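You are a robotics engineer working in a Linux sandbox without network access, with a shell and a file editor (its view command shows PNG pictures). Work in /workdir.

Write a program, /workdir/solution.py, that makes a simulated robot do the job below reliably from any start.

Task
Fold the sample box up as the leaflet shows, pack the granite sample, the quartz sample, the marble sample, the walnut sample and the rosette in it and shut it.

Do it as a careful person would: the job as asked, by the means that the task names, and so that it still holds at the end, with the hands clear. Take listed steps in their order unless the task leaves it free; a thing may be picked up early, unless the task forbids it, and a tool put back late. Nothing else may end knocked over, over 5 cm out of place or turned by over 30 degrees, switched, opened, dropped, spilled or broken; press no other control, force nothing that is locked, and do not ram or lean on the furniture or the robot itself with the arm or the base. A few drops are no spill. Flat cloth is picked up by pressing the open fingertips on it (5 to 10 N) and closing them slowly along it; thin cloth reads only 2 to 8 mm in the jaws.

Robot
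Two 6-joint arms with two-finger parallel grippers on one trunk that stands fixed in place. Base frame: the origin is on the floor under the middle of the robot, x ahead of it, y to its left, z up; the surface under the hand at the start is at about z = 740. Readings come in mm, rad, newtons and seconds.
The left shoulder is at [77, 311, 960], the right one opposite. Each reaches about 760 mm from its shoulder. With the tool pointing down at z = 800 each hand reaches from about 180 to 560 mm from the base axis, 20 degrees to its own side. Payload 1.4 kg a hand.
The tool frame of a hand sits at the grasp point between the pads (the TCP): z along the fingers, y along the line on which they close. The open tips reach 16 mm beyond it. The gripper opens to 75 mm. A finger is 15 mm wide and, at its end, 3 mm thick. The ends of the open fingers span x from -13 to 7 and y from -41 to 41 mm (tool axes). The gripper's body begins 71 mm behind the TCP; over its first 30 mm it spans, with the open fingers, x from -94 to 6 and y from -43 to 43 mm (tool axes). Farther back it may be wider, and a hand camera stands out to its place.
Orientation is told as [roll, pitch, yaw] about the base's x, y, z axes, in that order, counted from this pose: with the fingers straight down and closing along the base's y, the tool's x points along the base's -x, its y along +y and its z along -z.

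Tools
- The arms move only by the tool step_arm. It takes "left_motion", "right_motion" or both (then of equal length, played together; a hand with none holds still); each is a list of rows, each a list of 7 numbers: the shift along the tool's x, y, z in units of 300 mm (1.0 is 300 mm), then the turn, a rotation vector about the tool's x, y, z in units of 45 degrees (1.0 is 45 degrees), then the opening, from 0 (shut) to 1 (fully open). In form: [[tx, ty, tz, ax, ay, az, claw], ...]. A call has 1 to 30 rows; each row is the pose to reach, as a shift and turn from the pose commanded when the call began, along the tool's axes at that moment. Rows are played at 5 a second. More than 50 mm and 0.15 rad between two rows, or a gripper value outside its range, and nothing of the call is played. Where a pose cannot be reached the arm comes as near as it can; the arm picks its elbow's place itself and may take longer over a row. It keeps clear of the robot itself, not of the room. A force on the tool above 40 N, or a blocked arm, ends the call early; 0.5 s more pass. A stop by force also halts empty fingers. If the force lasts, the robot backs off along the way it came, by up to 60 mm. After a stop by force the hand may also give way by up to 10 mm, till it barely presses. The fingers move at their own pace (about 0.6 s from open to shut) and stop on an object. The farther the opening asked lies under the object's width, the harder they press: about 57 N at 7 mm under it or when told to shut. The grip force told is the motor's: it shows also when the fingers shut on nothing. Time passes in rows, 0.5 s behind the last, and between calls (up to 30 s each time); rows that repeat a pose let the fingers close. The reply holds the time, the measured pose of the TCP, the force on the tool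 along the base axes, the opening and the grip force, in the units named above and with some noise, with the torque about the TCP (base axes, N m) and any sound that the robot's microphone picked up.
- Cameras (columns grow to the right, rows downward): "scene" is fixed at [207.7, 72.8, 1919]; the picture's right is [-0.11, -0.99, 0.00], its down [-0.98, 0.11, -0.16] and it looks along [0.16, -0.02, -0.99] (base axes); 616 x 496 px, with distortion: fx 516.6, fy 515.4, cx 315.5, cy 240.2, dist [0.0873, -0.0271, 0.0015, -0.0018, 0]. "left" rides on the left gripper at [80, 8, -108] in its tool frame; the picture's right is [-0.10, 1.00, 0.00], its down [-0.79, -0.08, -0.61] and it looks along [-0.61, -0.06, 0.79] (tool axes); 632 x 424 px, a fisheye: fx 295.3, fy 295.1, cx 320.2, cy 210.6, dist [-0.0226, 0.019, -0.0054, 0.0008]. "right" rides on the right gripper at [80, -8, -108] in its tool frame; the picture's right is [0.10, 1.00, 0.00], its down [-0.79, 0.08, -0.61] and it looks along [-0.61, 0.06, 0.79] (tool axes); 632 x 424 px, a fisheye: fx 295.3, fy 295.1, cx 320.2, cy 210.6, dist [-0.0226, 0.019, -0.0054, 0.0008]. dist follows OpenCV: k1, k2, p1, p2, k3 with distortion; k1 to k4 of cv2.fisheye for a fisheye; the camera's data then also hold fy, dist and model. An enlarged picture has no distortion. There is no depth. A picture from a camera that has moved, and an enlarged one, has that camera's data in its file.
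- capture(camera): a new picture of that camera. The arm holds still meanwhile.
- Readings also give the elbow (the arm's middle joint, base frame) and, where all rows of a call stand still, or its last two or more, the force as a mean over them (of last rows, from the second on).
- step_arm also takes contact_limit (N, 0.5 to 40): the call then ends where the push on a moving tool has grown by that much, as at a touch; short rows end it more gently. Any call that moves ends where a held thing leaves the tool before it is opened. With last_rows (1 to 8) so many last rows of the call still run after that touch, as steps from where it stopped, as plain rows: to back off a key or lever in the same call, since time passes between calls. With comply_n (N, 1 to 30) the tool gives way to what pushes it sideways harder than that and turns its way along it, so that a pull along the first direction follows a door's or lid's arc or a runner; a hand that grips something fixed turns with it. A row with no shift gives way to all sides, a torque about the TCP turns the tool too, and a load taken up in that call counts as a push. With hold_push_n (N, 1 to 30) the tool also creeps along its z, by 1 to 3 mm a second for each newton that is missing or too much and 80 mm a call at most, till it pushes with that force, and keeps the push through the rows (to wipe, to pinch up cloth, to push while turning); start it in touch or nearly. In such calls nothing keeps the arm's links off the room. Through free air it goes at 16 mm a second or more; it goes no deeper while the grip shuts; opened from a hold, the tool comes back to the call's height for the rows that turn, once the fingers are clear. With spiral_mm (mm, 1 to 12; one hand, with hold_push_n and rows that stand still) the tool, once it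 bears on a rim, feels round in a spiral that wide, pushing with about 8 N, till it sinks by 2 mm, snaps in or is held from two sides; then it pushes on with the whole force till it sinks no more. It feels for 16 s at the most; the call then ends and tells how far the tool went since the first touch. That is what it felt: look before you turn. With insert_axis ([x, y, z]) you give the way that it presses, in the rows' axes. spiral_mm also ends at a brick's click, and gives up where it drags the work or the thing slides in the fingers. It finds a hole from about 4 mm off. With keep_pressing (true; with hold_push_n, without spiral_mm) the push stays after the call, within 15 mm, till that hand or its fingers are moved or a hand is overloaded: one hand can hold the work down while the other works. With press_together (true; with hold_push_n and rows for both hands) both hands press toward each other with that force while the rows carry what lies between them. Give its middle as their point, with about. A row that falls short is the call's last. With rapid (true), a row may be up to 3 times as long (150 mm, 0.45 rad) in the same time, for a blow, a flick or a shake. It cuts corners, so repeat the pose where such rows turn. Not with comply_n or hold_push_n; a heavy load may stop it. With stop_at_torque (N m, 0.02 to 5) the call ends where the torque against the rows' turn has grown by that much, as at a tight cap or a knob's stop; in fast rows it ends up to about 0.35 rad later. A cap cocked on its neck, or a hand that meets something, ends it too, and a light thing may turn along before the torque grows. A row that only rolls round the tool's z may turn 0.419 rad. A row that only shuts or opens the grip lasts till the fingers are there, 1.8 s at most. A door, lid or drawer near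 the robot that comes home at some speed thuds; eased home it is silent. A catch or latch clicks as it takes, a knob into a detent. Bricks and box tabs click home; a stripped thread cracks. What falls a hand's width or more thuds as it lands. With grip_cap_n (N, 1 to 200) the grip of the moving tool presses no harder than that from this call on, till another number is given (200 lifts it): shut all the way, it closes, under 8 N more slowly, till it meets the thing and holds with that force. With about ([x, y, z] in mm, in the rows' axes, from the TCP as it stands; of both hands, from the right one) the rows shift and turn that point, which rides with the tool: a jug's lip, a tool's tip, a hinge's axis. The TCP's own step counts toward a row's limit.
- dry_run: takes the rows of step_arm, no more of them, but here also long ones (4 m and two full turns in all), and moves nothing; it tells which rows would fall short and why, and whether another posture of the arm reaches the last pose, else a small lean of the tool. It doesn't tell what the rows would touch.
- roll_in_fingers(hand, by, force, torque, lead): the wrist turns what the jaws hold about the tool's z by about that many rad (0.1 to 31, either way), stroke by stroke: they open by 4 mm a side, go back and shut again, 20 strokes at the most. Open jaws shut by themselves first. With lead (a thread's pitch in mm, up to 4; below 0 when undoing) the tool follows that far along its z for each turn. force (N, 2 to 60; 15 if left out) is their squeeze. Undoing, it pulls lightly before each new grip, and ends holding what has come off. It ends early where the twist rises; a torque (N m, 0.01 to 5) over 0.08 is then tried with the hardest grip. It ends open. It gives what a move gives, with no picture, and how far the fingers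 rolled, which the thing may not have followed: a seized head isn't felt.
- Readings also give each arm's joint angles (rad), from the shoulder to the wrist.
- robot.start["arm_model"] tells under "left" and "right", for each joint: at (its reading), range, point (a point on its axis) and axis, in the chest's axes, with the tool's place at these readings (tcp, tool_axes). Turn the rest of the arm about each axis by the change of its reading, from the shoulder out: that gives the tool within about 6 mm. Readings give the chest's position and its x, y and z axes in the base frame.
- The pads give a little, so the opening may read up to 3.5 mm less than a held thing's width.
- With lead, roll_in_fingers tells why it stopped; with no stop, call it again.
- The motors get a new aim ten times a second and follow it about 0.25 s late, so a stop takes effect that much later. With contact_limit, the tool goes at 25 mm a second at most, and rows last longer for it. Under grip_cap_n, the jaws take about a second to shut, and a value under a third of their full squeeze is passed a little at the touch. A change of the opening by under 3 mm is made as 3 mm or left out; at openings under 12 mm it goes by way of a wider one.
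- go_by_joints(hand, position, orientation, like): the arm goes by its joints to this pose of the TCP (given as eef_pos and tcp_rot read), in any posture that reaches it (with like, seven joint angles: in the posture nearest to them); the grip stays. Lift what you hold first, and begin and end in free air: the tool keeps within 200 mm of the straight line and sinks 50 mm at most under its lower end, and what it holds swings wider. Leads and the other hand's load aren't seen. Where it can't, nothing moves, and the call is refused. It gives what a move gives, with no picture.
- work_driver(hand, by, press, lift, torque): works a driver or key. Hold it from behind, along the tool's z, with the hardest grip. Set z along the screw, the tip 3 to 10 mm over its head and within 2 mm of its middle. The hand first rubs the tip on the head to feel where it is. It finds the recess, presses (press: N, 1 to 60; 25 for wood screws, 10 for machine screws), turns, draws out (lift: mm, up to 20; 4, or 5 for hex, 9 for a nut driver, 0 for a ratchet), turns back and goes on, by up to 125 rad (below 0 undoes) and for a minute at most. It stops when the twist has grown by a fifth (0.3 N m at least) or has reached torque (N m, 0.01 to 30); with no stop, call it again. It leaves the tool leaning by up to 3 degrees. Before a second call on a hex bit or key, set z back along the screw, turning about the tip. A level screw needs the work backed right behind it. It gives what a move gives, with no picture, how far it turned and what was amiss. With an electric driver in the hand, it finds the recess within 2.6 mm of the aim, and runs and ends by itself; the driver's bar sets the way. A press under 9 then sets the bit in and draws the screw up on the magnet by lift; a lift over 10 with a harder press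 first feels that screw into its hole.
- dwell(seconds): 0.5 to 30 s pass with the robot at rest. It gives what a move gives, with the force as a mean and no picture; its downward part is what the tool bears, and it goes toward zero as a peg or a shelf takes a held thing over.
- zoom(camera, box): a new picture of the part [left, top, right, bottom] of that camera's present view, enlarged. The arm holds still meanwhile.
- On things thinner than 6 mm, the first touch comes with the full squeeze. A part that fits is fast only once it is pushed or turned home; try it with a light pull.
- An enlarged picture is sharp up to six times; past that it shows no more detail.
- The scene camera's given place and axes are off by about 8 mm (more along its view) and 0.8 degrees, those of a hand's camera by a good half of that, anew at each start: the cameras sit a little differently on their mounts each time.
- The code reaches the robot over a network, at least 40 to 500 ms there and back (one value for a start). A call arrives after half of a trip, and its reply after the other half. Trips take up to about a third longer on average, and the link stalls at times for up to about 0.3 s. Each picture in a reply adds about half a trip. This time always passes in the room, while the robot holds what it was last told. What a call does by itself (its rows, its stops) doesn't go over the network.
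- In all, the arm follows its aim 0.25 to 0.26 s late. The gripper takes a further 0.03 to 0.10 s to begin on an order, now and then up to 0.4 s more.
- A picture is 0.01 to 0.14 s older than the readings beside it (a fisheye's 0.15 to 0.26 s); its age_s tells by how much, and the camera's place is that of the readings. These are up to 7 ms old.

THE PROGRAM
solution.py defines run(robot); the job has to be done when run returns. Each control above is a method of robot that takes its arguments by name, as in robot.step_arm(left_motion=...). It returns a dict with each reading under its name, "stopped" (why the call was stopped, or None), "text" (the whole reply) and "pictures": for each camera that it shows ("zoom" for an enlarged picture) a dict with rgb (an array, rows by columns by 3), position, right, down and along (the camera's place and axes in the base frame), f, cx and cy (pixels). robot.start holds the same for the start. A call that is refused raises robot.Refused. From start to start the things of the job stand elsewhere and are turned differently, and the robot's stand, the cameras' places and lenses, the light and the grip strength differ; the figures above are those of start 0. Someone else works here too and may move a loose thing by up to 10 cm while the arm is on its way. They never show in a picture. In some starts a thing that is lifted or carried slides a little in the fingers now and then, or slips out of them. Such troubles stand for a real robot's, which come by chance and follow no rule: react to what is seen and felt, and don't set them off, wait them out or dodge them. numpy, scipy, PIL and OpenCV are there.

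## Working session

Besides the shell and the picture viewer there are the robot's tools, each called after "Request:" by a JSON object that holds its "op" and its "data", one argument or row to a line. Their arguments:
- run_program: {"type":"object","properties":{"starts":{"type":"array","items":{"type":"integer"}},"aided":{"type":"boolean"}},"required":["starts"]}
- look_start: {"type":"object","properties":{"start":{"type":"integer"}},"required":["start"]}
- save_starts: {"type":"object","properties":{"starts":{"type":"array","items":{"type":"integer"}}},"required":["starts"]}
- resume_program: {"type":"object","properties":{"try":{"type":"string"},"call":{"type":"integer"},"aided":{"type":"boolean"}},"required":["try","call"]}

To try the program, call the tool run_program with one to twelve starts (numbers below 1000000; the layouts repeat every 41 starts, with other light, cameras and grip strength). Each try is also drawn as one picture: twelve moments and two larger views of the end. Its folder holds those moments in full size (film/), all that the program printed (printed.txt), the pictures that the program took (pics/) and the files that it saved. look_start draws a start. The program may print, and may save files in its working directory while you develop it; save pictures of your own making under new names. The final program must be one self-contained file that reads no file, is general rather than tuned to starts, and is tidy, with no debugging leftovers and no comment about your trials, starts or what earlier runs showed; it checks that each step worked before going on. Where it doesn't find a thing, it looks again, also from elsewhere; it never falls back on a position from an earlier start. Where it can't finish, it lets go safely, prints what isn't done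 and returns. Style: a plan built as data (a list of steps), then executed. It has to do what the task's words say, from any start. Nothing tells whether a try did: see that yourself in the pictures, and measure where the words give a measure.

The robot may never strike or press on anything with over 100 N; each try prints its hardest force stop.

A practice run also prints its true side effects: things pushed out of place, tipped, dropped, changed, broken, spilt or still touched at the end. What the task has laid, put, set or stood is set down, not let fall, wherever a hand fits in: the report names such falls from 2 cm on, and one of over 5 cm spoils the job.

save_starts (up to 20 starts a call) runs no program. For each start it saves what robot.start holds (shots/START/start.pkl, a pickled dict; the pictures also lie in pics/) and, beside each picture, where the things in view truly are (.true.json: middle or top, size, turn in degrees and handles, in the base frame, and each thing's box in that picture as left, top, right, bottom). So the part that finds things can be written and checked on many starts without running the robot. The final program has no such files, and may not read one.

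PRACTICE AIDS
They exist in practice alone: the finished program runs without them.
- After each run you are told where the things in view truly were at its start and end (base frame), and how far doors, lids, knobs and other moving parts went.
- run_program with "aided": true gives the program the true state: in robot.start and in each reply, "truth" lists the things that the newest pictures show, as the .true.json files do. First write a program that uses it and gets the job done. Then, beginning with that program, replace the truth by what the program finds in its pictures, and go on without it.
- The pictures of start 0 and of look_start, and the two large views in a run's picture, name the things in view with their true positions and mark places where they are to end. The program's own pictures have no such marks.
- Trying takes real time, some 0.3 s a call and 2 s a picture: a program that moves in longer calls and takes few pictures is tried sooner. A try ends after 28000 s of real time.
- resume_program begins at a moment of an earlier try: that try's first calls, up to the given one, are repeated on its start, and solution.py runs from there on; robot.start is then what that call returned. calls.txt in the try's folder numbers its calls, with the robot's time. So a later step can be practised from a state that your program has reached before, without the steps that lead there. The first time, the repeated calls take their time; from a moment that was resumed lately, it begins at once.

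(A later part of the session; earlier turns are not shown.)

Request:
{"op": "run_program", "data": {
  "starts": [39,43,49,59,60,61],
  "aided": true
}}

```text
start 39: the program ran to its end; ended at 548 s after 261 calls; force stops 0; side effects: none; picture: runs/100_start39/film.png
truly, at the start (base frame, mm): sample box middle [420.0, -113.0, 741.0], turned -165.0 degrees; granite sample middle [377.0, 186.0, 750.0], turned 70.0 degrees; sample box inside top [420.0, -114.0, 743.0], turned -165.0 degrees; quartz sample middle [477.0, 130.0, 750.0], turned -102.0 degrees; marble sample middle [259.0, 308.0, 750.0], turned 135.0 degrees; walnut sample middle [607.0, 226.0, 749.0], turned -94.0 degrees; rosette middle [506.0, 245.0, 750.0], turned -142.0 degrees; sample box right front ear middle [275.0, -39.0, 741.0], turned to -0.0 degrees (shut 90.0, open 0.0); sample box inner wall middle [378.0, 47.0, 741.0], turned to -0.0 degrees (shut 90.0, open 0.0); sample box right side middle [301.0, -143.0, 741.0], turned to 0.0 degrees (shut 90.0, open 0.0); sample box front wall middle [393.0, -9.0, 741.0], turned to -0.0 degrees (shut 90.0, open 0.0); sample box wall top middle [386.0, 19.0, 741.0], turned to -0.0 degrees (shut 90.0, open 0.0); sample box left front ear middle [511.0, 22.0, 741.0], turned to -0.0 degrees (shut 90.0, open 0.0); sample box right back ear middle [328.0, -246.0, 741.0], turned to 0.0 degrees (shut 90.0, open 0.0); sample box back wall middle [447.0, -216.0, 741.0], turned to -0.0 degrees (shut 90.0, open 0.0); sample box left side middle [538.0, -82.0, 741.0], turned to 0.0 degrees (shut 90.0, open 0.0)
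truly, at the end (base frame, mm): sample box middle [336.0, -172.0, 742.0], turned -173.0 degrees; granite sample middle [377.0, 186.0, 750.0], turned 70.0 degrees; sample box inside top [336.0, -173.0, 743.0], turned -173.0 degrees; quartz sample middle [477.0, 130.0, 750.0], turned -102.0 degrees; marble sample middle [259.0, 308.0, 750.0], turned 135.0 degrees; walnut sample middle [607.0, 226.0, 749.0], turned -94.0 degrees; rosette middle [506.0, 245.0, 750.0], turned -142.0 degrees; sample box left side middle [440.0, -158.0, 766.0], turned to 70.8 degrees (shut 90.0, open 0.0); sample box left back ear middle [453.0, -264.0, 766.0], turned to -0.0 degrees (shut 90.0, open 0.0); sample box left front ear middle [426.0, -52.0, 766.0], turned to 0.6 degrees (shut 90.0, open 0.0); sample box back wall middle [349.0, -278.0, 742.0], turned to -0.0 degrees (shut 90.0, open 0.0); sample box front wall middle [322.0, -65.0, 742.0], turned to 0.3 degrees (shut 90.0, open 0.0); sample box inner wall middle [317.0, -23.0, 765.0], turned to 64.9 degrees (shut 90.0, open 0.0); sample box wall top middle [319.0, -36.0, 742.0], turned to 1.2 degrees (shut 90.0, open 0.0); sample box right side middle [231.0, -185.0, 766.0], turned to 69.2 degrees (shut 90.0, open 0.0); sample box right back ear middle [245.0, -291.0, 765.0], turned to -0.0 degrees (shut 90.0, open 0.0)
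truly, parts that move: sample box right front ear turns from 90 (shut) to 0 (open) degrees: -0 at the start, -0 to -0 on the way, -0 at the end; sample box inner wall turns from 90 (shut) to 0 (open) degrees: -0 at the start, -0 to 113.4 on the way, 64.9 at the end; sample box right side turns from 90 (shut) to 0 (open) degrees: 0 at the start, 0 to 121.6 on the way, 69.2 at the end; sample box front wall turns from 90 (shut) to 0 (open) degrees: -0 at the start, -0.1 to 0.8 on the way, 0.3 at the end; sample box wall top turns from 90 (shut) to 0 (open) degrees: -0 at the start, -0.3 to 9.3 on the way, 1.2 at the end; sample box left front ear turns from 90 (shut) to 0 (open) degrees: -0 at the start, -0 to 0.8 on the way, 0.6 at the end; sample box right back ear turns from 90 (shut) to 0 (open) degrees: 0 at the start, 0 to 0 on the way, -0 at the end; sample box back wall turns from 90 (shut) to 0 (open) degrees: -0 at the start, -0.3 to 0.1 on the way, -0 at the end
abort 10 crease the left lid wing Trouble('failed')

start 43: the program ran to its end; ended at 1458 s after 592 calls; force stops 0; side effects: none; picture: runs/100_start43/film.png
truly, at the start (base frame, mm): sample box middle [510.0, -197.0, 741.0], turned 176.0 degrees; granite sample middle [393.0, 96.0, 750.0], turned -98.0 degrees; sample box inside top [509.0, -199.0, 743.0], turned 176.0 degrees; quartz sample middle [525.0, 65.0, 750.0], turned 88.0 degrees; marble sample middle [514.0, 279.0, 750.0], turned -26.0 degrees; walnut sample middle [402.0, 227.0, 749.0], turned 169.0 degrees; rosette middle [464.0, 150.0, 750.0], turned 1.0 degrees; sample box right front ear middle [395.0, -82.0, 741.0], turned to -0.0 degrees (shut 90.0, open 0.0); sample box right side middle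 [388.0, -189.0, 741.0], turned to 0.0 degrees (shut 90.0, open 0.0); sample box right back ear middle [381.0, -296.0, 741.0], turned to 0.0 degrees (shut 90.0, open 0.0); sample box front wall middle [517.0, -90.0, 741.0], turned to -0.0 degrees (shut 90.0, open 0.0); sample box wall top middle [518.0, -61.0, 741.0], turned to -0.0 degrees (shut 90.0, open 0.0); sample box inner wall middle [520.0, -33.0, 741.0], turned to -0.0 degrees (shut 90.0, open 0.0); sample box back wall middle [503.0, -304.0, 741.0], turned to -0.0 degrees (shut 90.0, open 0.0); sample box right lid wing middle [384.0, -402.0, 741.0], turned to 0.0 degrees (shut 90.0, open 0.0); sample box left front ear middle [638.0, -98.0, 741.0], turned to -0.0 degrees (shut 90.0, open 0.0)
truly, at the end (base frame, mm): sample box middle [414.0, -19.0, 741.0], turned -144.0 degrees; granite sample middle [482.0, -12.0, 753.0], turned -144.0 degrees; sample box inside top [415.0, -21.0, 743.0], turned -144.0 degrees; quartz sample middle [441.0, -47.0, 753.0], turned 37.0 degrees; marble sample middle [389.0, -81.0, 753.0], turned -143.0 degrees; walnut sample middle [432.0, 25.0, 752.0], turned 36.0 degrees; rosette middle [366.0, -25.0, 753.0], turned 37.0 degrees; sample box right lid wing middle [432.0, -202.0, 848.0], turned to 90.4 degrees (shut 90.0, open 0.0); sample box lid flap middle [538.0, -191.0, 908.0], turned to 70.7 degrees (shut 90.0, open 0.0); sample box right back ear middle [406.0, -125.0, 768.0], turned to 84.7 degrees (shut 90.0, open 0.0); sample box lid middle [514.0, -158.0, 832.0], turned to 7.5 degrees (shut 90.0, open 0.0)
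truly, parts that move: sample box right front ear turns from 90 (shut) to 0 (open) degrees: -0 at the start, -0 to 109.2 on the way, 89.8 at the end; sample box right side turns from 90 (shut) to 0 (open) degrees: 0 at the start, 0 to 100.3 on the way, 88.6 at the end; sample box right back ear turns from 90 (shut) to 0 (open) degrees: 0 at the start, 0 to 127.3 on the way, 84.7 at the end; sample box front wall turns from 90 (shut) to 0 (open) degrees: -0 at the start, -0.1 to 98.4 on the way, 89.6 at the end; sample box wall top turns from 90 (shut) to 0 (open) degrees: -0 at the start, -1.4 to 79.6 on the way, 78.8 at the end; sample box inner wall turns from 90 (shut) to 0 (open) degrees: -0 at the start, -0 to 123.7 on the way, 100.2 at the end; sample box back wall turns from 90 (shut) to 0 (open) degrees: -0 at the start, -0.7 to 90.5 on the way, 41 at the end; sample box right lid wing turns from 90 (shut) to 0 (open) degrees: 0 at the start, 0 to 155.3 on the way, 90.4 at the end
finished

start 49: the program ran to its end; ended at 1632 s after 584 calls; force stops 0; side effects: none; picture: runs/100_start49/film.png
truly, at the start (base frame, mm): sample box middle [458.0, -267.0, 741.0], turned 34.0 degrees; granite sample middle [680.0, 74.0, 750.0], turned -76.0 degrees; sample box inside top [457.0, -265.0, 743.0], turned 34.0 degrees; quartz sample middle [584.0, 332.0, 750.0], turned -178.0 degrees; marble sample middle [521.0, 247.0, 750.0], turned -135.0 degrees; walnut sample middle [548.0, 152.0, 749.0], turned 41.0 degrees; rosette middle [664.0, 215.0, 750.0], turned 138.0 degrees; sample box lid middle [342.0, -92.0, 741.0], turned to -0.0 degrees (shut 90.0, open 0.0); sample box lid flap middle [288.0, -11.0, 741.0], turned to 0.0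 degrees (shut 90.0, open 0.0); sample box left lid wing middle [247.0, -151.0, 741.0], turned to 0.0 degrees (shut 90.0, open 0.0); sample box back wall middle [398.0, -177.0, 741.0], turned to -0.0 degrees (shut 90.0, open 0.0); sample box right lid wing middle [433.0, -28.0, 741.0], turned to 0.0 degrees (shut 90.0, open 0.0); sample box left back ear middle [297.0, -245.0, 741.0], turned to 0.0 degrees (shut 90.0, open 0.0); sample box right back ear middle [500.0, -110.0, 741.0], turned to 0.0 degrees (shut 90.0, open 0.0); sample box left side middle [356.0, -334.0, 741.0], turned to 0.0 degrees (shut 90.0, open 0.0); sample box right side middle [559.0, -199.0, 741.0], turned to -0.0 degrees (shut 90.0, open 0.0)
truly, at the end (base frame, mm): sample box middle [400.0, 48.0, 741.0], turned -138.0 degrees; granite sample middle [465.0, 61.0, 753.0], turned 132.0 degrees; sample box inside top [402.0, 47.0, 743.0], turned -138.0 degrees; quartz sample middle [423.0, 22.0, 753.0], turned 133.0 degrees; marble sample middle [386.0, -16.0, 753.0], turned 133.0 degrees; walnut sample middle [412.0, 95.0, 752.0], turned -138.0 degrees; rosette middle [353.0, 35.0, 753.0], turned 133.0 degrees; sample box wall top middle [348.0, 107.0, 793.0], turned to 78.4 degrees (shut 90.0, open 0.0); sample box right lid wing middle [437.0, -129.0, 849.0], turned to 93.6 degrees (shut 90.0, open 0.0); sample box front wall middle [346.0, 109.0, 767.0], turned to 89.6 degrees (shut 90.0, open 0.0); sample box inner wall middle [351.0, 104.0, 769.0], turned to 100.6 degrees (shut 90.0, open 0.0)
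truly, parts that move: sample box lid turns from 90 (shut) to 0 (open) degrees: -0 at the start, -0.8 to 27.7 on the way, 8 at the end; sample box lid flap turns from 90 (shut) to 0 (open) degrees: 0 at the start, 0 to 123.4 on the way, 71.4 at the end; sample box left lid wing turns from 90 (shut) to 0 (open) degrees: 0 at the start, 0 to 156.8 on the way, 91.3 at the end; sample box back wall turns from 90 (shut) to 0 (open) degrees: -0 at the start, -0.5 to 92.8 on the way, 41.4 at the end; sample box right lid wing turns from 90 (shut) to 0 (open) degrees: 0 at the start, 0 to 159.8 on the way, 93.6 at the end; sample box left back ear turns from 90 (shut) to 0 (open) degrees: 0 at the start, 0 to 127.3 on the way, 85 at the end; sample box right back ear turns from 90 (shut) to 0 (open) degrees: 0 at the start, 0 to 127.5 on the way, 84.9 at the end; sample box left side turns from 90 (shut) to 0 (open) degrees: 0 at the start, 0 to 121.9 on the way, 88.8 at the end
finished

start 59: the program ran to its end; ended at 1776 s after 708 calls; force stops 0; side effects: none; picture: runs/100_start59/film.png
truly, at the start (base frame, mm): sample box middle [499.0, -53.0, 742.0], turned 179.0 degrees; granite sample middle [313.0, 83.0, 750.0], turned -51.0 degrees; sample box inside top [499.0, -54.0, 743.0], turned 179.0 degrees; quartz sample middle [679.0, 190.0, 750.0], turned 63.0 degrees; marble sample middle [461.0, 176.0, 750.0], turned 135.0 degrees; walnut sample middle [347.0, 202.0, 749.0], turned 5.0 degrees; rosette middle [499.0, 283.0, 750.0], turned -90.0 degrees; sample box right side middle [376.0, -50.0, 742.0], turned to -0.0 degrees (shut 90.0, open 0.0); sample box right front ear middle [379.0, 58.0, 742.0], turned to -0.0 degrees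 (shut 90.0, open 0.0); sample box right back ear middle [374.0, -156.0, 742.0], turned to 0.0 degrees (shut 90.0, open 0.0); sample box inner wall middle [503.0, 112.0, 741.0], turned to 0.0 degrees (shut 90.0, open 0.0); sample box wall top middle [502.0, 83.0, 742.0], turned to 0.0 degrees (shut 90.0, open 0.0); sample box front wall middle [501.0, 55.0, 742.0], turned to -0.0 degrees (shut 90.0, open 0.0); sample box right lid wing middle [382.0, -262.0, 741.0], turned to 0.0 degrees (shut 90.0, open 0.0); sample box back wall middle [496.0, -160.0, 742.0], turned to -0.0 degrees (shut 90.0, open 0.0); sample box lid middle [493.0, -262.0, 741.0], turned to 0.0 degrees (shut 90.0, open 0.0)
truly, at the end (base frame, mm): sample box middle [422.0, -154.0, 741.0], turned -156.0 degrees; granite sample middle [313.0, 83.0, 750.0], turned -51.0 degrees; sample box inside top [423.0, -155.0, 743.0], turned -156.0 degrees; quartz sample middle [679.0, 190.0, 750.0], turned 63.0 degrees; marble sample middle [462.0, 178.0, 750.0], turned 136.0 degrees; walnut sample middle [347.0, 202.0, 749.0], turned 5.0 degrees; rosette middle [499.0, 283.0, 750.0], turned -90.0 degrees; sample box right side middle [326.0, -198.0, 765.0], turned to 68.3 degrees (shut 90.0, open 0.0); sample box right lid wing middle [411.0, -353.0, 833.0], turned to 88.9 degrees (shut 90.0, open 0.0); sample box right back ear middle [385.0, -266.0, 775.0], turned to 73.7 degrees (shut 90.0, open 0.0); sample box right front ear middle [315.0, -110.0, 776.0], turned to 78.0 degrees (shut 90.0, open 0.0); sample box inner wall middle [385.0, -72.0, 802.0], turned to 65.9 degrees (shut 90.0, open 0.0); sample box wall top middle [376.0, -52.0, 786.0], turned to 30.1 degrees (shut 90.0, open 0.0); sample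 box lid middle [499.0, -323.0, 815.0], turned to -1.2 degrees (shut 90.0, open 0.0); sample box back wall middle [465.0, -247.0, 757.0], turned to 36.1 degrees (shut 90.0, open 0.0); sample box front wall middle [382.0, -66.0, 762.0], turned to 54.3 degrees (shut 90.0, open 0.0)
truly, parts that move: sample box right side turns from 90 (shut) to 0 (open) degrees: -0 at the start, -0 to 99.8 on the way, 68.3 at the end; sample box right front ear turns from 90 (shut) to 0 (open) degrees: -0 at the start, -0.3 to 118 on the way, 78 at the end; sample box right back ear turns from 90 (shut) to 0 (open) degrees: 0 at the start, -0.3 to 126.8 on the way, 73.7 at the end; sample box inner wall turns from 90 (shut) to 0 (open) degrees: 0 at the start, 0 to 127.2 on the way, 65.9 at the end; sample box wall top turns from 90 (shut) to 0 (open) degrees: 0 at the start, -6 to 61.2 on the way, 30.1 at the end; sample box front wall turns from 90 (shut) to 0 (open) degrees: -0 at the start, -0.2 to 98.4 on the way, 54.3 at the end; sample box right lid wing turns from 90 (shut) to 0 (open) degrees: 0 at the start, 0 to 159.4 on the way, 88.9 at the end; sample box back wall turns from 90 (shut) to 0 (open) degrees: -0 at the start, -0.5 to 90 on the way, 36.1 at the end
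abort 21 roll the inner wall in Trouble('failed')

start 60: the program ran to its end; ended at 1446 s after 546 calls; force stops 1, the hardest at 40 N; side effects: none; picture: runs/100_start60/film.png
truly, at the start (base frame, mm): sample box middle [347.0, -330.0, 741.0], turned 153.0 degrees; granite sample middle [423.0, 189.0, 750.0], turned -116.0 degrees; sample box inside top [346.0, -332.0, 743.0], turned 153.0 degrees; quartz sample middle [366.0, -33.0, 750.0], turned -141.0 degrees; marble sample middle [363.0, 86.0, 750.0], turned 58.0 degrees; walnut sample middle [243.0, 105.0, 749.0], turned 69.0 degrees; rosette middle [211.0, -1.0, 750.0], turned -175.0 degrees; sample box front wall middle [396.0, -235.0, 741.0], turned to -0.0 degrees (shut 90.0, open 0.0); sample box right side middle [238.0, -274.0, 741.0], turned to 0.0 degrees (shut 90.0, open 0.0); sample box wall top middle [409.0, -209.0, 741.0], turned to -0.0 degrees (shut 90.0, open 0.0); sample box back wall middle [298.0, -425.0, 741.0], turned to -0.0 degrees (shut 90.0, open 0.0); sample box left side middle [455.0, -386.0, 741.0], turned to 0.0 degrees (shut 90.0, open 0.0); sample box right front ear middle [287.0, -179.0, 741.0], turned to -0.0 degrees (shut 90.0, open 0.0); sample box inner wall middle [422.0, -184.0, 741.0], turned to -0.0 degrees (shut 90.0, open 0.0); sample box right back ear middle [189.0, -369.0, 741.0], turned to 0.0 degrees (shut 90.0, open 0.0); sample box left front ear middle [504.0, -290.0, 741.0], turned to -0.0 degrees (shut 90.0, open 0.0)
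truly, at the end (base frame, mm): sample box middle [344.0, -45.0, 741.0], turned -118.0 degrees; granite sample middle [399.0, -9.0, 753.0], turned -119.0 degrees; sample box inside top [345.0, -46.0, 743.0], turned -118.0 degrees; quartz sample middle [373.0, -59.0, 753.0], turned 151.0 degrees; marble sample middle [346.0, -107.0, 753.0], turned 61.0 degrees; walnut sample middle [337.0, 6.0, 752.0], turned -119.0 degrees; rosette middle [211.0, -1.0, 750.0], turned -175.0 degrees; sample box wall top middle [275.0, -8.0, 793.0], turned to 79.0 degrees (shut 90.0, open 0.0); sample box left front ear middle [307.0, 52.0, 768.0], turned to 89.6 degrees (shut 90.0, open 0.0); sample box inner wall middle [278.0, -9.0, 769.0], turned to 100.0 degrees (shut 90.0, open 0.0); sample box front wall middle [272.0, -6.0, 767.0], turned to 89.5 degrees (shut 90.0, open 0.0); sample box left side middle [390.0, 41.0, 767.0], turned to 88.7 degrees (shut 90.0, open 0.0); sample box left back ear middle [448.0, -23.0, 768.0], turned to 84.2 degrees (shut 90.0, open 0.0); sample box right side middle [298.0, -130.0, 767.0], turned to 88.8 degrees (shut 90.0, open 0.0); sample box back wall middle [434.0, -93.0, 757.0], turned to 37.3 degrees (shut 90.0, open 0.0); sample box right back ear middle [383.0, -143.0, 768.0], turned to 84.5 degrees (shut 90.0, open 0.0)
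truly, parts that move: sample box front wall turns from 90 (shut) to 0 (open) degrees: -0 at the start, -0.1 to 91.2 on the way, 89.5 at the end; sample box right side turns from 90 (shut) to 0 (open) degrees: 0 at the start, 0 to 122.7 on the way, 88.8 at the end; sample box wall top turns from 90 (shut) to 0 (open) degrees: -0 at the start, -1.3 to 79.7 on the way, 79 at the end; sample box back wall turns from 90 (shut) to 0 (open) degrees: -0 at the start, -0.6 to 91.3 on the way, 37.3 at the end; sample box left side turns from 90 (shut) to 0 (open) degrees: 0 at the start, 0 to 123 on the way, 88.7 at the end; sample box right front ear turns from 90 (shut) to 0 (open) degrees: -0 at the start, -0 to 109.7 on the way, 89.6 at the end; sample box inner wall turns from 90 (shut) to 0 (open) degrees: -0 at the start, -0 to 123 on the way, 100 at the end; sample box right back ear turns from 90 (shut) to 0 (open) degrees: 0 at the start, 0 to 127.2 on the way, 84.5 at the end
abort 26 pack the rosette Trouble('failed')

start 61: the program ran to its end; ended at 2293 s after 1006 calls; force stops 0; side effects: none; picture: runs/100_start61/film.png
truly, at the start (base frame, mm): sample box middle [286.0, -107.0, 741.0], turned 172.0 degrees; granite sample middle [475.0, 129.0, 750.0], turned -13.0 degrees; sample box inside top [286.0, -109.0, 743.0], turned 172.0 degrees; quartz sample middle [295.0, 166.0, 750.0], turned -98.0 degrees; marble sample middle [356.0, 245.0, 750.0], turned -117.0 degrees; walnut sample middle [204.0, 168.0, 749.0], turned 145.0 degrees; rosette middle [237.0, 291.0, 750.0], turned -150.0 degrees; sample box front wall middle [301.0, -1.0, 741.0], turned to -0.0 degrees (shut 90.0, open 0.0); sample box wall top middle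 [305.0, 27.0, 741.0], turned to -0.0 degrees (shut 90.0, open 0.0); sample box inner wall middle [309.0, 56.0, 741.0], turned to -0.0 degrees (shut 90.0, open 0.0); sample box right front ear middle [180.0, 16.0, 741.0], turned to -0.0 degrees (shut 90.0, open 0.0); sample box right side middle [165.0, -91.0, 741.0], turned to 0.0 degrees (shut 90.0, open 0.0); sample box left front ear middle [422.0, -17.0, 741.0], turned to -0.0 degrees (shut 90.0, open 0.0); sample box left side middle [407.0, -124.0, 741.0], turned to 0.0 degrees (shut 90.0, open 0.0); sample box back wall middle [272.0, -214.0, 741.0], turned to -0.0 degrees (shut 90.0, open 0.0); sample box right back ear middle [151.0, -197.0, 741.0], turned to 0.0 degrees (shut 90.0, open 0.0)
truly, at the end (base frame, mm): sample box middle [395.0, -18.0, 741.0], turned -158.0 degrees; granite sample middle [458.0, -26.0, 753.0], turned -68.0 degrees; sample box inside top [395.0, -19.0, 743.0], turned -158.0 degrees; quartz sample middle [409.0, -47.0, 753.0], turned -158.0 degrees; marble sample middle [325.0, 309.0, 750.0], turned -51.0 degrees; walnut sample middle [197.0, 158.0, 749.0], turned 130.0 degrees; rosette middle [237.0, 291.0, 750.0], turned -150.0 degrees; sample box wall top middle [365.0, 55.0, 793.0], turned to 79.4 degrees (shut 90.0, open 0.0); sample box right side middle [305.0, -54.0, 767.0], turned to 88.7 degrees (shut 90.0, open 0.0); sample box right back ear middle [361.0, -118.0, 768.0], turned to 84.3 degrees (shut 90.0, open 0.0); sample box right front ear middle [302.0, 30.0, 768.0], turned to 89.6 degrees (shut 90.0, open 0.0); sample box inner wall middle [366.0, 52.0, 769.0], turned to 99.7 degrees (shut 90.0, open 0.0); sample box front wall middle [364.0, 58.0, 767.0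], turned to 89.5 degrees (shut 90.0, open 0.0); sample box right lid wing middle [375.0, -214.0, 836.0], turned to 90.8 degrees (shut 90.0, open 0.0); sample box back wall middle [433.0, -112.0, 757.0], turned to 37.5 degrees (shut 90.0, open 0.0); sample box lid middle [464.0, -188.0, 818.0], turned to -0.9 degrees (shut 90.0, open 0.0)
truly, parts that move: sample box front wall turns from 90 (shut) to 0 (open) degrees: -0 at the start, -0.1 to 98.9 on the way, 89.5 at the end; sample box wall top turns from 90 (shut) to 0 (open) degrees: -0 at the start, -1.4 to 79.9 on the way, 79.4 at the end; sample box inner wall turns from 90 (shut) to 0 (open) degrees: -0 at the start, -0 to 122.4 on the way, 99.7 at the end; sample box right front ear turns from 90 (shut) to 0 (open) degrees: -0 at the start, -0 to 109.6 on the way, 89.6 at the end; sample box right side turns from 90 (shut) to 0 (open) degrees: 0 at the start, 0 to 121.5 on the way, 88.7 at the end; sample box left front ear turns from 90 (shut) to 0 (open) degrees: -0 at the start, -0 to 116.1 on the way, 89.9 at the end; sample box left side turns from 90 (shut) to 0 (open) degrees: 0 at the start, 0 to 122.5 on the way, 88.6 at the end; sample box back wall turns from 90 (shut) to 0 (open) degrees: -0 at the start, -0.3 to 93.4 on the way, 37.5 at the end
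abort 23 pack the quartz sample Trouble('failed')
```

```bash
cd /workdir; cut -c1-170 runs/100_start43/log.txt | grep -v 'glance . ok' | sed 's/inspect/I/; s/ sample//g' | tail -n +3
```

```text
[63 t=-1 cpu=19] step 0 fold the right side up
  begin r Flip(side=-1,tilt=-15,span=52)
  #73 I x1 box [ 508. -200.  177.] err 1,1/-0.5 RS=9(9)
[73 t=-1 cpu=20] step 0 fold the right side up (try 2)
  begin r Flip(side=-1,tilt=-15,span=52)
  #83 I x1 box [ 506. -201.  177.] err 0,3/-0.5 RS=17(17)
[83 t=-1 cpu=22] step 1 fold the right side up
  begin r Bend(top=100,widt=51,side=1,tilt=0,rest=17,stri=0,lean=15,dept=14)
  #91 I x1 box [ 516. -200.  177.] err 1,1/-0.5 RS=49(55!)
[91 t=-1 cpu=24] step 1 fold the right side up (try 2)
  begin r Bend(top=100,widt=51,side=1,tilt=0,rest=49,stri=0,lean=15,dept=24)
  #99 I x1 box [ 526. -201.  176.] err 1,3/0.4 RS=69(58!)
[99 t=-1 cpu=25] step 2 fold the left side up
  carry r 26 [ 526. -201.  176.] -> [ 376. -201. -169.]
  #106 I x1 box [ 383. -200. -169.] err 1,-1/0.4
  begin r Flip(side=1,tilt=0,span=52)
  #116 I x1 box [ 381. -201. -168.] err 1,-2/-0.4 LS=7(7)
[116 t=-1 cpu=31] step 2 fold the left side up (try 2)
  begin r Flip(side=1,tilt=0,span=52)
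  #126 I x1 box [ 381. -203. -169.] err 2,0/-0.7 LS=14
[126 t=-1 cpu=33] step 3 fold the left side up
  begin r Bend(top=124,widt=51,side=1,tilt=0,rest=14,stri=0,lean=8,dept=12)
  #135 I x1 box [ 380. -203. -169.] err 2,1/-0.8 LS=71(71)
[135 t=-1 cpu=35] step 4 crease the inner wall
  begin r Flip(side=1,tilt=0,span=50)
  #145 I x1 box [ 379. -200. -168.] err 2,-0/-0.5 IW=10
[145 t=-1 cpu=37] step 4 crease the inner wall (try 2)
  begin r Flip(side=1,tilt=0,span=50)
  #155 I x1 box [ 378. -199. -168.] err 3,-0/-0.5 IW=17
[155 t=-1 cpu=39] step 5 crease the inner wall
  begin r Bend(top=124,widt=49,side=1,tilt=0,rest=17,stri=7,lean=15,dept=14)
  #164 I x1 box [ 382. -205. -169.] err 0,0/0.2 IW=65(65)
[164 t=-1 cpu=40] step 6 crease the right lid wing
  carry r 59 [ 382. -205. -169.] -> [ 562. -170.   86.]
  #172 I x1 box [ 561. -169.   86.] err -2,-1/-0.6
  begin r Flip(side=1,tilt=0,span=44)
  #182 I x1 box [ 560. -167.   87.] err -1,0/-0.2 RW=12
[182 t=-1 cpu=46] step 6 crease the right lid wing (try 2)
  begin r Flip(side=1,tilt=0,span=43)
  #192 I x1 box [ 561. -166.   87.] err -1,-1/-0.3 RW=21(20)
[192 t=-1 cpu=48] step 7 crease the right lid wing
  begin r Bend(top=124,widt=43,side=1,tilt=0,rest=21,stri=0,lean=15,dept=15)
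  #201 I x1 box [ 562. -170.   86.] err -2,-2/-0.6 RW=71(71)
[201 t=-1 cpu=50] step 8 crease the right lid wing well
  begin r Flatten(side=1,tilt=0)
  #209 I x1 box [ 563. -171.   88.] err -1,-0/0.1 RW=90(90)
[209 t=-1 cpu=52] step 9 crease the left lid wing
  begin r Flip(side=-1,tilt=0,span=44)
  #219 I x1 box [ 562. -173.   88.] err -1,0/0.1 LW=11(12)
[219 t=-1 cpu=54] step 9 crease the left lid wing (try 2)
  begin r Flip(side=-1,tilt=0,span=43)
  #229 I x1 box [ 563. -175.   88.] err -2,-0/0.1 LW=19(20)
[229 t=-1 cpu=56] step 10 crease the left lid wing
  begin r Bend(top=124,widt=43,side=-1,tilt=0,rest=19,stri=0,lean=15,dept=13)
  #238 I x1 box [ 565. -173.   88.] err -2,-0/-0.8 LW=71(71)
[238 t=-1 cpu=58] step 11 crease the left lid wing well
  begin r Flatten(side=-1,tilt=0)
  #246 I x1 box [ 564. -171.   88.] err -0,1/-0.2 LW=89(93)
[246 t=-1 cpu=59] step 12 crease the lid flap
  carry r 59 [ 564. -171.   88.] -> [ 444. -136.  163.]
  #253 I x1 box [ 441. -131.  163.] err 2,-1/-0.5
  begin r Flip(side=-1,tilt=0,span=45)
  #263 I x1 box [ 442. -135.  162.] err -1,-1/-0.6 FLAP=12
[263 t=-1 cpu=72] step 12 crease the lid flap (try 2)
  begin r Flip(side=-1,tilt=0,span=45)
  #273 I x1 box [ 441. -137.  163.] err -1,-1/-0.5 FLAP=20
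[273 t=-1 cpu=74] step 13 crease the lid flap
  begin r Bend(top=124,widt=44,side=-1,tilt=0,rest=20,stri=0,lean=15,dept=14)
  #282 I x1 box [ 437. -135.  163.] err 0,0/0.4 FLAP=71(71)
[282 t=-1 cpu=75] step 14 fold the right front ear in
  carry r 18 [ 437. -135.  163.] -> [ 407. -170.  148.]
  #289 I x1 box [ 415. -170.  149.] err 2,-3/0.1
  begin l Twist(side=1,tilt=15,end=-1,rest=58,star=0,top=110) Hold(pres=18)
  #303 I x1 box [ 414. -175.  149.] err 1,1/-0.1 RFE=62(62)
[303 t=-1 cpu=113] step 15 fold the left front ear in
  carry r 75 [ 414. -175.  149.] -> [ 384. -175. -136.]
  #311 I x1 box [ 377. -178. -136.] err -0,-1/0.0
  begin l Twist(side=1,tilt=0,end=1,rest=69,star=0,top=110) Hold(pres=18)
  #325 I x1 box [ 378. -178. -136.] err -1,-1/0.2 LFE=64(63)
[325 t=-1 cpu=129] step 16 fold the right back ear in
  begin r Twist(side=-1,tilt=15,end=1,rest=58,star=0,top=127) Hold(pres=18)
  #340 I x1 box [ 377. -180. -136.] err 1,0/0.1 RBE=74(74)
[340 t=-1 cpu=131] step 17 fold the left back ear in
  carry r 26 [ 377. -180. -136.] -> [ 377. -215.  -61.]
  #347 I x1 box [ 374. -207.  -61.] err -1,-0/-0.3
  begin l Twist(side=1,tilt=15,end=-1,rest=70,star=0,top=127) Hold(pres=18)
  #362 I x1 box [ 374. -208.  -62.] err 2,-2/-0.6 LBE=73(74)
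[362 t=-1 cpu=157] step 18 lift the back wall
  carry r 26 [ 374. -208.  -62.] -> [ 374. -103. -122.]
  #370 I x1 box [ 375.  -99. -121.] err -1,-1/-0.1
  begin r Heave(sign=1,came=-1,tilt=0,slan=98,rest=88,back=0,lid=0) Hold(pres=18)
  #385 I x1 box [ 372. -100. -123.] err -1,-0/0.2 BW=29(30)
[385 t=-1 cpu=177] step 19 fold the back wall up
  begin r Shove(end=1,rest=29,behi=0,lean=50,came=-90) Hold(pres=28)
  #399 I x1 box [ 371. -102. -123.] err 1,1/-0.7 BW=38(39)
[399 t=-1 cpu=180] step 19 fold the back wall up (try 2)
  begin r Shove(end=1,rest=38,behi=0,lean=50,came=-90) Hold(pres=28)
  #413 I x1 box [ 372.  -99. -123.] err -1,-1/-0.7 BW=40
[413 t=-1 cpu=183] step 20 fold the front wall up
  carry l 26 [ 372.  -99. -123.] -> [ 402. -134.  -33.]
  #422 I x1 box [ 398. -134.  -33.] err 1,1/-0.5
  begin r Raise(side=-1,tilt=-15,star=0,rest=64) Hold(pres=18)
  #435 I x1 box [ 399. -132.  -32.] err -1,1/-0.4 FW=34(37)
[435 t=-1 cpu=199] step 21 roll the inner wall in
  carry l 33 [ 399. -132.  -32.] -> [ 399. -132. -107.]
  #443 I x1 box [ 399. -133. -107.] err -2,1/-0.1
  carry r 13 [ 399. -132. -107.] -> [ 429. -167. -152.]
  #451 I x1 box [ 429. -168. -152.] err -1,-1/-0.4
  begin l Roll(side=-1,alon=-58,tilt=0,rest=35) Hold(pres=18)
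    <489 dwell [] 0 rows: None | heard: click, click>
  #501 I x3 box [ 430. -166. -152.] err -3,0/-0.3 FW=88(90) WT=75(79) IW=118(100!) BW=38 RS=87(89) RFE=89(90) LS=87 LFE=100
[501 t=-1 cpu=234] step 22 pack the granite
  carry r 37 [ 430. -166. -152.] -> [ 370.  -61. -107.]
  #509 I x1 box [ 370.  -57. -107.] err -3,2/-0.2 IW=118(100!) LFE=96(90!)
  #512 spot gra [1.5 0.3] err [1.7 0.5] [393.0, 96.0, 750.0]
  held gra w 49.7 [-2.9  0.   0.6] [ 0.  -1.4 -0. ]
  #519 spot gra [-0.8  3.8] err [2.4 1.5] [412.0, -10.0, 753.0]
[519 t=-1 cpu=238] step 23 pack the quartz
  #521 spot qua [-0.5 -0.4] err [ 0.9 -0.3] [525.0, 65.0, 750.0]
  held qua w 49.7 [-2.5  0.1 -0.2] [-0.  -0.2 -0. ]
  #528 spot qua [1.3 4.9] err [ 0. -0.] [400.0, -62.0, 753.0]
[528 t=-1 cpu=239] step 24 pack the marble
  #530 spot mar [-0.3  0.6] err [3.4 1.2] [514.0, 279.0, 750.0]
  held mar w 49.7 [-1.1 -0.2  3.7] [-0.  -2.   0.1]
  #537 spot mar [-4.9 -1.4] err [ 0.6 -0.5] [377.0, -119.0, 753.0]
[537 t=-1 cpu=239] step 25 pack the walnut
  #539 spot wal [0.6 1.7] err [3.4 2.4] [402.0, 227.0, 749.0]
  held wal w 44.3 [-2.9 -0.   0.7] [ 0.   0.2 -0. ]
  #546 spot wal [-0.7  0.3] err [ 1.1 -0.9] [349.0, -9.0, 752.0]
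[546 t=-1 cpu=240] step 26 pack the rosette
  carry r 13 [ 369.  -60. -107.] -> [ 429.  -60. -137.]
  #554 I x1 box [ 414.  -71. -136.] err -2,0/-0.2 IW=117(100!)
  #557 spot ros [1.9 5.3] err [2.6 4.2] [464.0, 150.0, 750.0]
  held ros w 55.4 [-0.  -0.7  0.8] [-0.1  0.   0. ]
  #564 spot ros [-0.6  1.4] err [-0.3  0.8] [360.0, -77.0, 753.0]
[564 t=-1 cpu=245] step 27 shut the lid
  begin r Swing(end=1,lean=45,turn=0,came=-90,star=145) Guide(alon=0)
  #591 I x3 box [ 421.  -25. -144.] err -2,6/-0.1 FW=84(90!) WT=69(79!) IW=114(100!) BW=96 LID=82 FLAP=92
[592 t=1458 cpu=256] end
```

```bash
cd /workdir; awk '$1>=564' runs/100_start43/moves.txt | cut -c1-140; grep -A12 'step 27' runs/100_start49/log.txt | cut -c1-200; awk '$1>=556' runs/100_start49/moves.txt | cut -c1-140;  sed -n '/^class Swing/,/^class Take/p' src/e_strokes.py; ls runs/100_start43/film | head -20; ls runs/100_start43/pics | tail -5
```

```text
567 l tip [  0.5 -79.5  54.5] goal [ -0. -78.  56.] F [ 0.2 -0.2  8.4] w 0.0/0 g 38 
570 r tip [67.3 65.9 93.2] goal [68.4 51.1 92.7] F [1.7 3.6 2.1] w 0.0/0 g 37 
571 l tip [  -1.2 -109.4   63.5] goal [  -0. -108.   64.] F [ 0.7  2.6 -0.3] w 0.0/0 g 38 
572 r tip [73.4 42.2 72.1] goal [68.4 38.1 77.7] F [1.2 2.1 2.2] w 0.0/0 g 37 
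576 r tip [108.   11.1  33.9] goal [68.4 32.6 63.3] F [1.5 1.4 1.4] w 0.0/0 g 37 
577 l tip [  -0.6 -107.9   63.5] goal [  -0. -108.   64.] F [ 1.3  5.8 -3.1] w 0.0/0 g 38 
578 l tip [  -0.1 -111.7  115.5] goal [  -0. -112.  115.] F [-0.4  0.2 -2.5] w 0.0/0 g 38 
579 r tip [78.  26.5 46.5] goal [68.4 31.6 55.5] F [-1.4  3.2 -0.1] w 0.0/0 g 37 
580 r tip [127.1  92.2 133.1] goal [128.4  90.4 134.8] F [-1.7  1.  -0.8] w 0.0/0 g 37 
[557 t=-1 cpu=340] step 27 shut the lid
  #559 glance l ok moved -1,-1/-0.1 err 1,-3/0.8
  #562 glance r ok moved 1,-0/0.0 err 2,-3/0.8
  begin r Swing(end=1,lean=45,turn=0,came=-90,star=140) Guide(alon=-30)
  #583 inspect x3 box [ 393.   58. -138.] err -1,-6/0.0 WT=92(78!) IW=93(101!) BW=94(41!) LID=92 FLAP=88 LFE=100(90!)
[584 t=1632 cpu=349] end
556 l tip [ 41.3 -30.2  85. ] goal [ 42.  -29.5  86.5] F [ 1.9  4.7 -1.4] w 55.9/56 g 0 
560 l tip [-28.9 -80.8  53.4] goal [-30.  -78.1  55.9] F [-0.6 -0.   7.1] w 0.0/0 g 43 
563 r tip [66.2 64.7 93.9] goal [68.4 51.1 92.7] F [2.8 2.6 1.1] w 0.0/0 g 42 
564 l tip [ -29.3 -109.7   64.2] goal [ -30.  -108.1   63.9] F [-0.   2.1 -0.2] w 0.0/0 g 43 
565 r tip [74.4 44.6 69.8] goal [68.4 38.1 77.7] F [0.4 2.  1.1] w 0.0/0 g 42 
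569 r tip [108.5  15.7  28.9] goal [68.4 32.6 63.2] F [0.1 0.1 1.1] w 0.0/0 g 42 
570 l tip [ -29.4 -109.6   64.5] goal [ -30.  -108.1   63.9] F [ 0.1  4.  -3.1] w 0.0/0 g 42 
571 l tip [ -30.8 -113.6  114.7] goal [ -30.  -112.1  114.9] F [ 0.5  0.4 -1.4] w 0.0/0 g 42 
572 r tip [81.7 27.6 39.7] goal [68.4 31.6 55.5] F [1.7 0.6 1.2] w 0.0/0 g 41 
573 r tip [129.5  92.  131.5] goal [128.4  90.4 134.8] F [-2.7  1.8 -0.5] w 0.0/0 g 42 
class Swing(Stroke):
    """Shut fingers reach behind one edge of the lid and swing it over till it is ajar."""

    INSET, LEVER, AJAR = 24.0, 50.0, 23.0
    touches = ("back wall", "lid", "lid flap", "right lid wing", "left lid wing")
    moves = {"back wall": 90, "lid": 90 - AJAR}

    def __init__(self, angles, end, lean, turn, camera):
        self.angles, self.end, self.lean, self.turn, self.camera = dict(angles), end, lean, turn, camera
        self.start = 180 - angles["back wall"] - angles["lid"]
        self.cost = abs(lean - 45) / 4 + abs(turn) / 8

    @classmethod
    def kinds(cls, angles):
        return [cls(angles, *how) for how in product((1, -1), (35, 45, 55), (-30, -15, 0, 15), (-90, -135, 180))]

    def at(self, opening, clear=0.0, away=(0, 0, 0), press=0.0, counter=0.0, speed=100, **how):
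        toward = 90 - self.end * (90 - self.turn)
        R = upright(toward + self.end * self.camera, np.interp(opening, (40, 100), (30, self.lean)), toward)
        normal, fingers = rx(-opening) @ UP, SHUT_FINGERS @ R.T
        sunk = (fingers @ normal)[fingers[:, 0] * self.end < self.INSET + 1.5].min()
        place = lid_point(back_wall_at(self.angles, opening), opening, self.LEVER, sunk - 1.5 - clear)
        return To(tool(place + (vec(92.4 - self.INSET, 0, 0) + away) * (self.end, 1, 1), R), 0,
                  [(-press * normal - vec(0, counter, 0), TIP)], speed, **how)

    def fork(self):
        return [self.at(self.start, 12, (35, 0, 0), speed=150), self.at(self.start, 12)]

    def bend(self):
        return [self.at(a, press=2) for a in np.linspace(self.start, 45, 5)] + [To(rows=2)]

    def lower(self):
        return [self.at(35, press=2), self.at(24, press=2, speed=30), To(rows=2)]

    def hold(self):
        return self.at(22, press=4, counter=2, rows=6)

    def tuck(self):
        return [self.at(8, press=9, counter=1, speed=30), To(rows=2)]

    def press(self):
        return [to for press in (9, 16) for to in (self.at(0, press=press, speed=30), To(rows=4))] + [self.at(0)]

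    def opening(self, tip):
        """The lid's slope, as the height of the fingertips on it tells."""
        slopes = np.arange(-10, 50, 5.0)
        return np.interp(tip[2], [(self.at(a).pose @ TIP)[2] for a in slopes], slopes)

    def leave(self):
        return [self.at(45), self.at(65), self.at(80, 6), self.at(80, 10, (60, 0, 30))]

    def keys(self):
        return [self.at(self.start, 12, (55, -15, 45)), self.fork()[-1], self.at(80), self.at(self.AJAR), self.leave()[-1]]


class Prop(Swing):
    """Holds the back wall steep by the lid, so that the back ears slide in along it while the sides come upright."""

    AJAR = 98.0

    def bend(self):
        return [self.at(a, press=np.interp(a, (self.AJAR, 130), (1.2, 0))) for a in np.linspace(self.start, self.AJAR, 5)]

    def leave(self):
        return [self.at(115), self.at(125, 6), self.at(125, 10, (55, -15, 45))]

    def keys(self):
        return [self.at(self.start, 12, (55, -15, 45)), self.fork()[-1], self.at(self.AJAR)]


class Guide(Stroke):
    """Shut fingertips hold the box by the top of its front wall, and then push the flap in over it."""

    TOP, IN, HIGH = -78.0, -69.0, 61.0
    touches = ("front wall", "wall top", "inner wall", "right front ear", "left front ear", "lid", "lid flap")

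    def __init__(self, along, side, lean, tilt):
        self.along, self.R = along, rz(-90) @ across(lean, side, tilt)
        self.cost, self.lead = abs(along) / 15 + abs(lean - 22) / 4 + abs(tilt) / 6, np.zeros(3)

    @classmethod
    def kinds(cls):
        return [cls(*how) for how in product((-30, 0, 30), (1, -1), (16, 22, 30), (-15, 0, 15, 30))]

    def at(self, y=TOP, z=56.0, push=(0, 0, 0), speed=60, **how):
        return To(tool(vec(self.along, y, z) + self.lead, self.R), 0, [(vec(*push), TIP)], speed, **how)

    def land(self):
        return [self.at(z=64, speed=100), self.at(rows=3), self.at(push=(0, 0, -7), rows=3)]

    def make_way(self):
        return [self.at(z=60, rows=3), self.at(-108, 64)]

    def push_in(self, deeper=0):
        return self.at(self.IN + deeper, self.HIGH, (0, 3.0, 0), speed=40, rows=4)

    def leave(self):
        return [self.at(-88, 68), self.at(-112, 115, speed=150)]

    def keys(self):
        return [self.at(-112, 115), self.land()[-1], self.push_in()]


class Take(Stroke):
00_0s.png
01_37s.png
02_75s.png
03_149s.png
04_230s.png
05_326s.png
06_462s.png
07_656s.png
08_856s.png
09_1066s.png
10_1247s.png
11_1458s.png
642_right.png
645_right.json
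645_right.png
649_left.json
649_left.png
```

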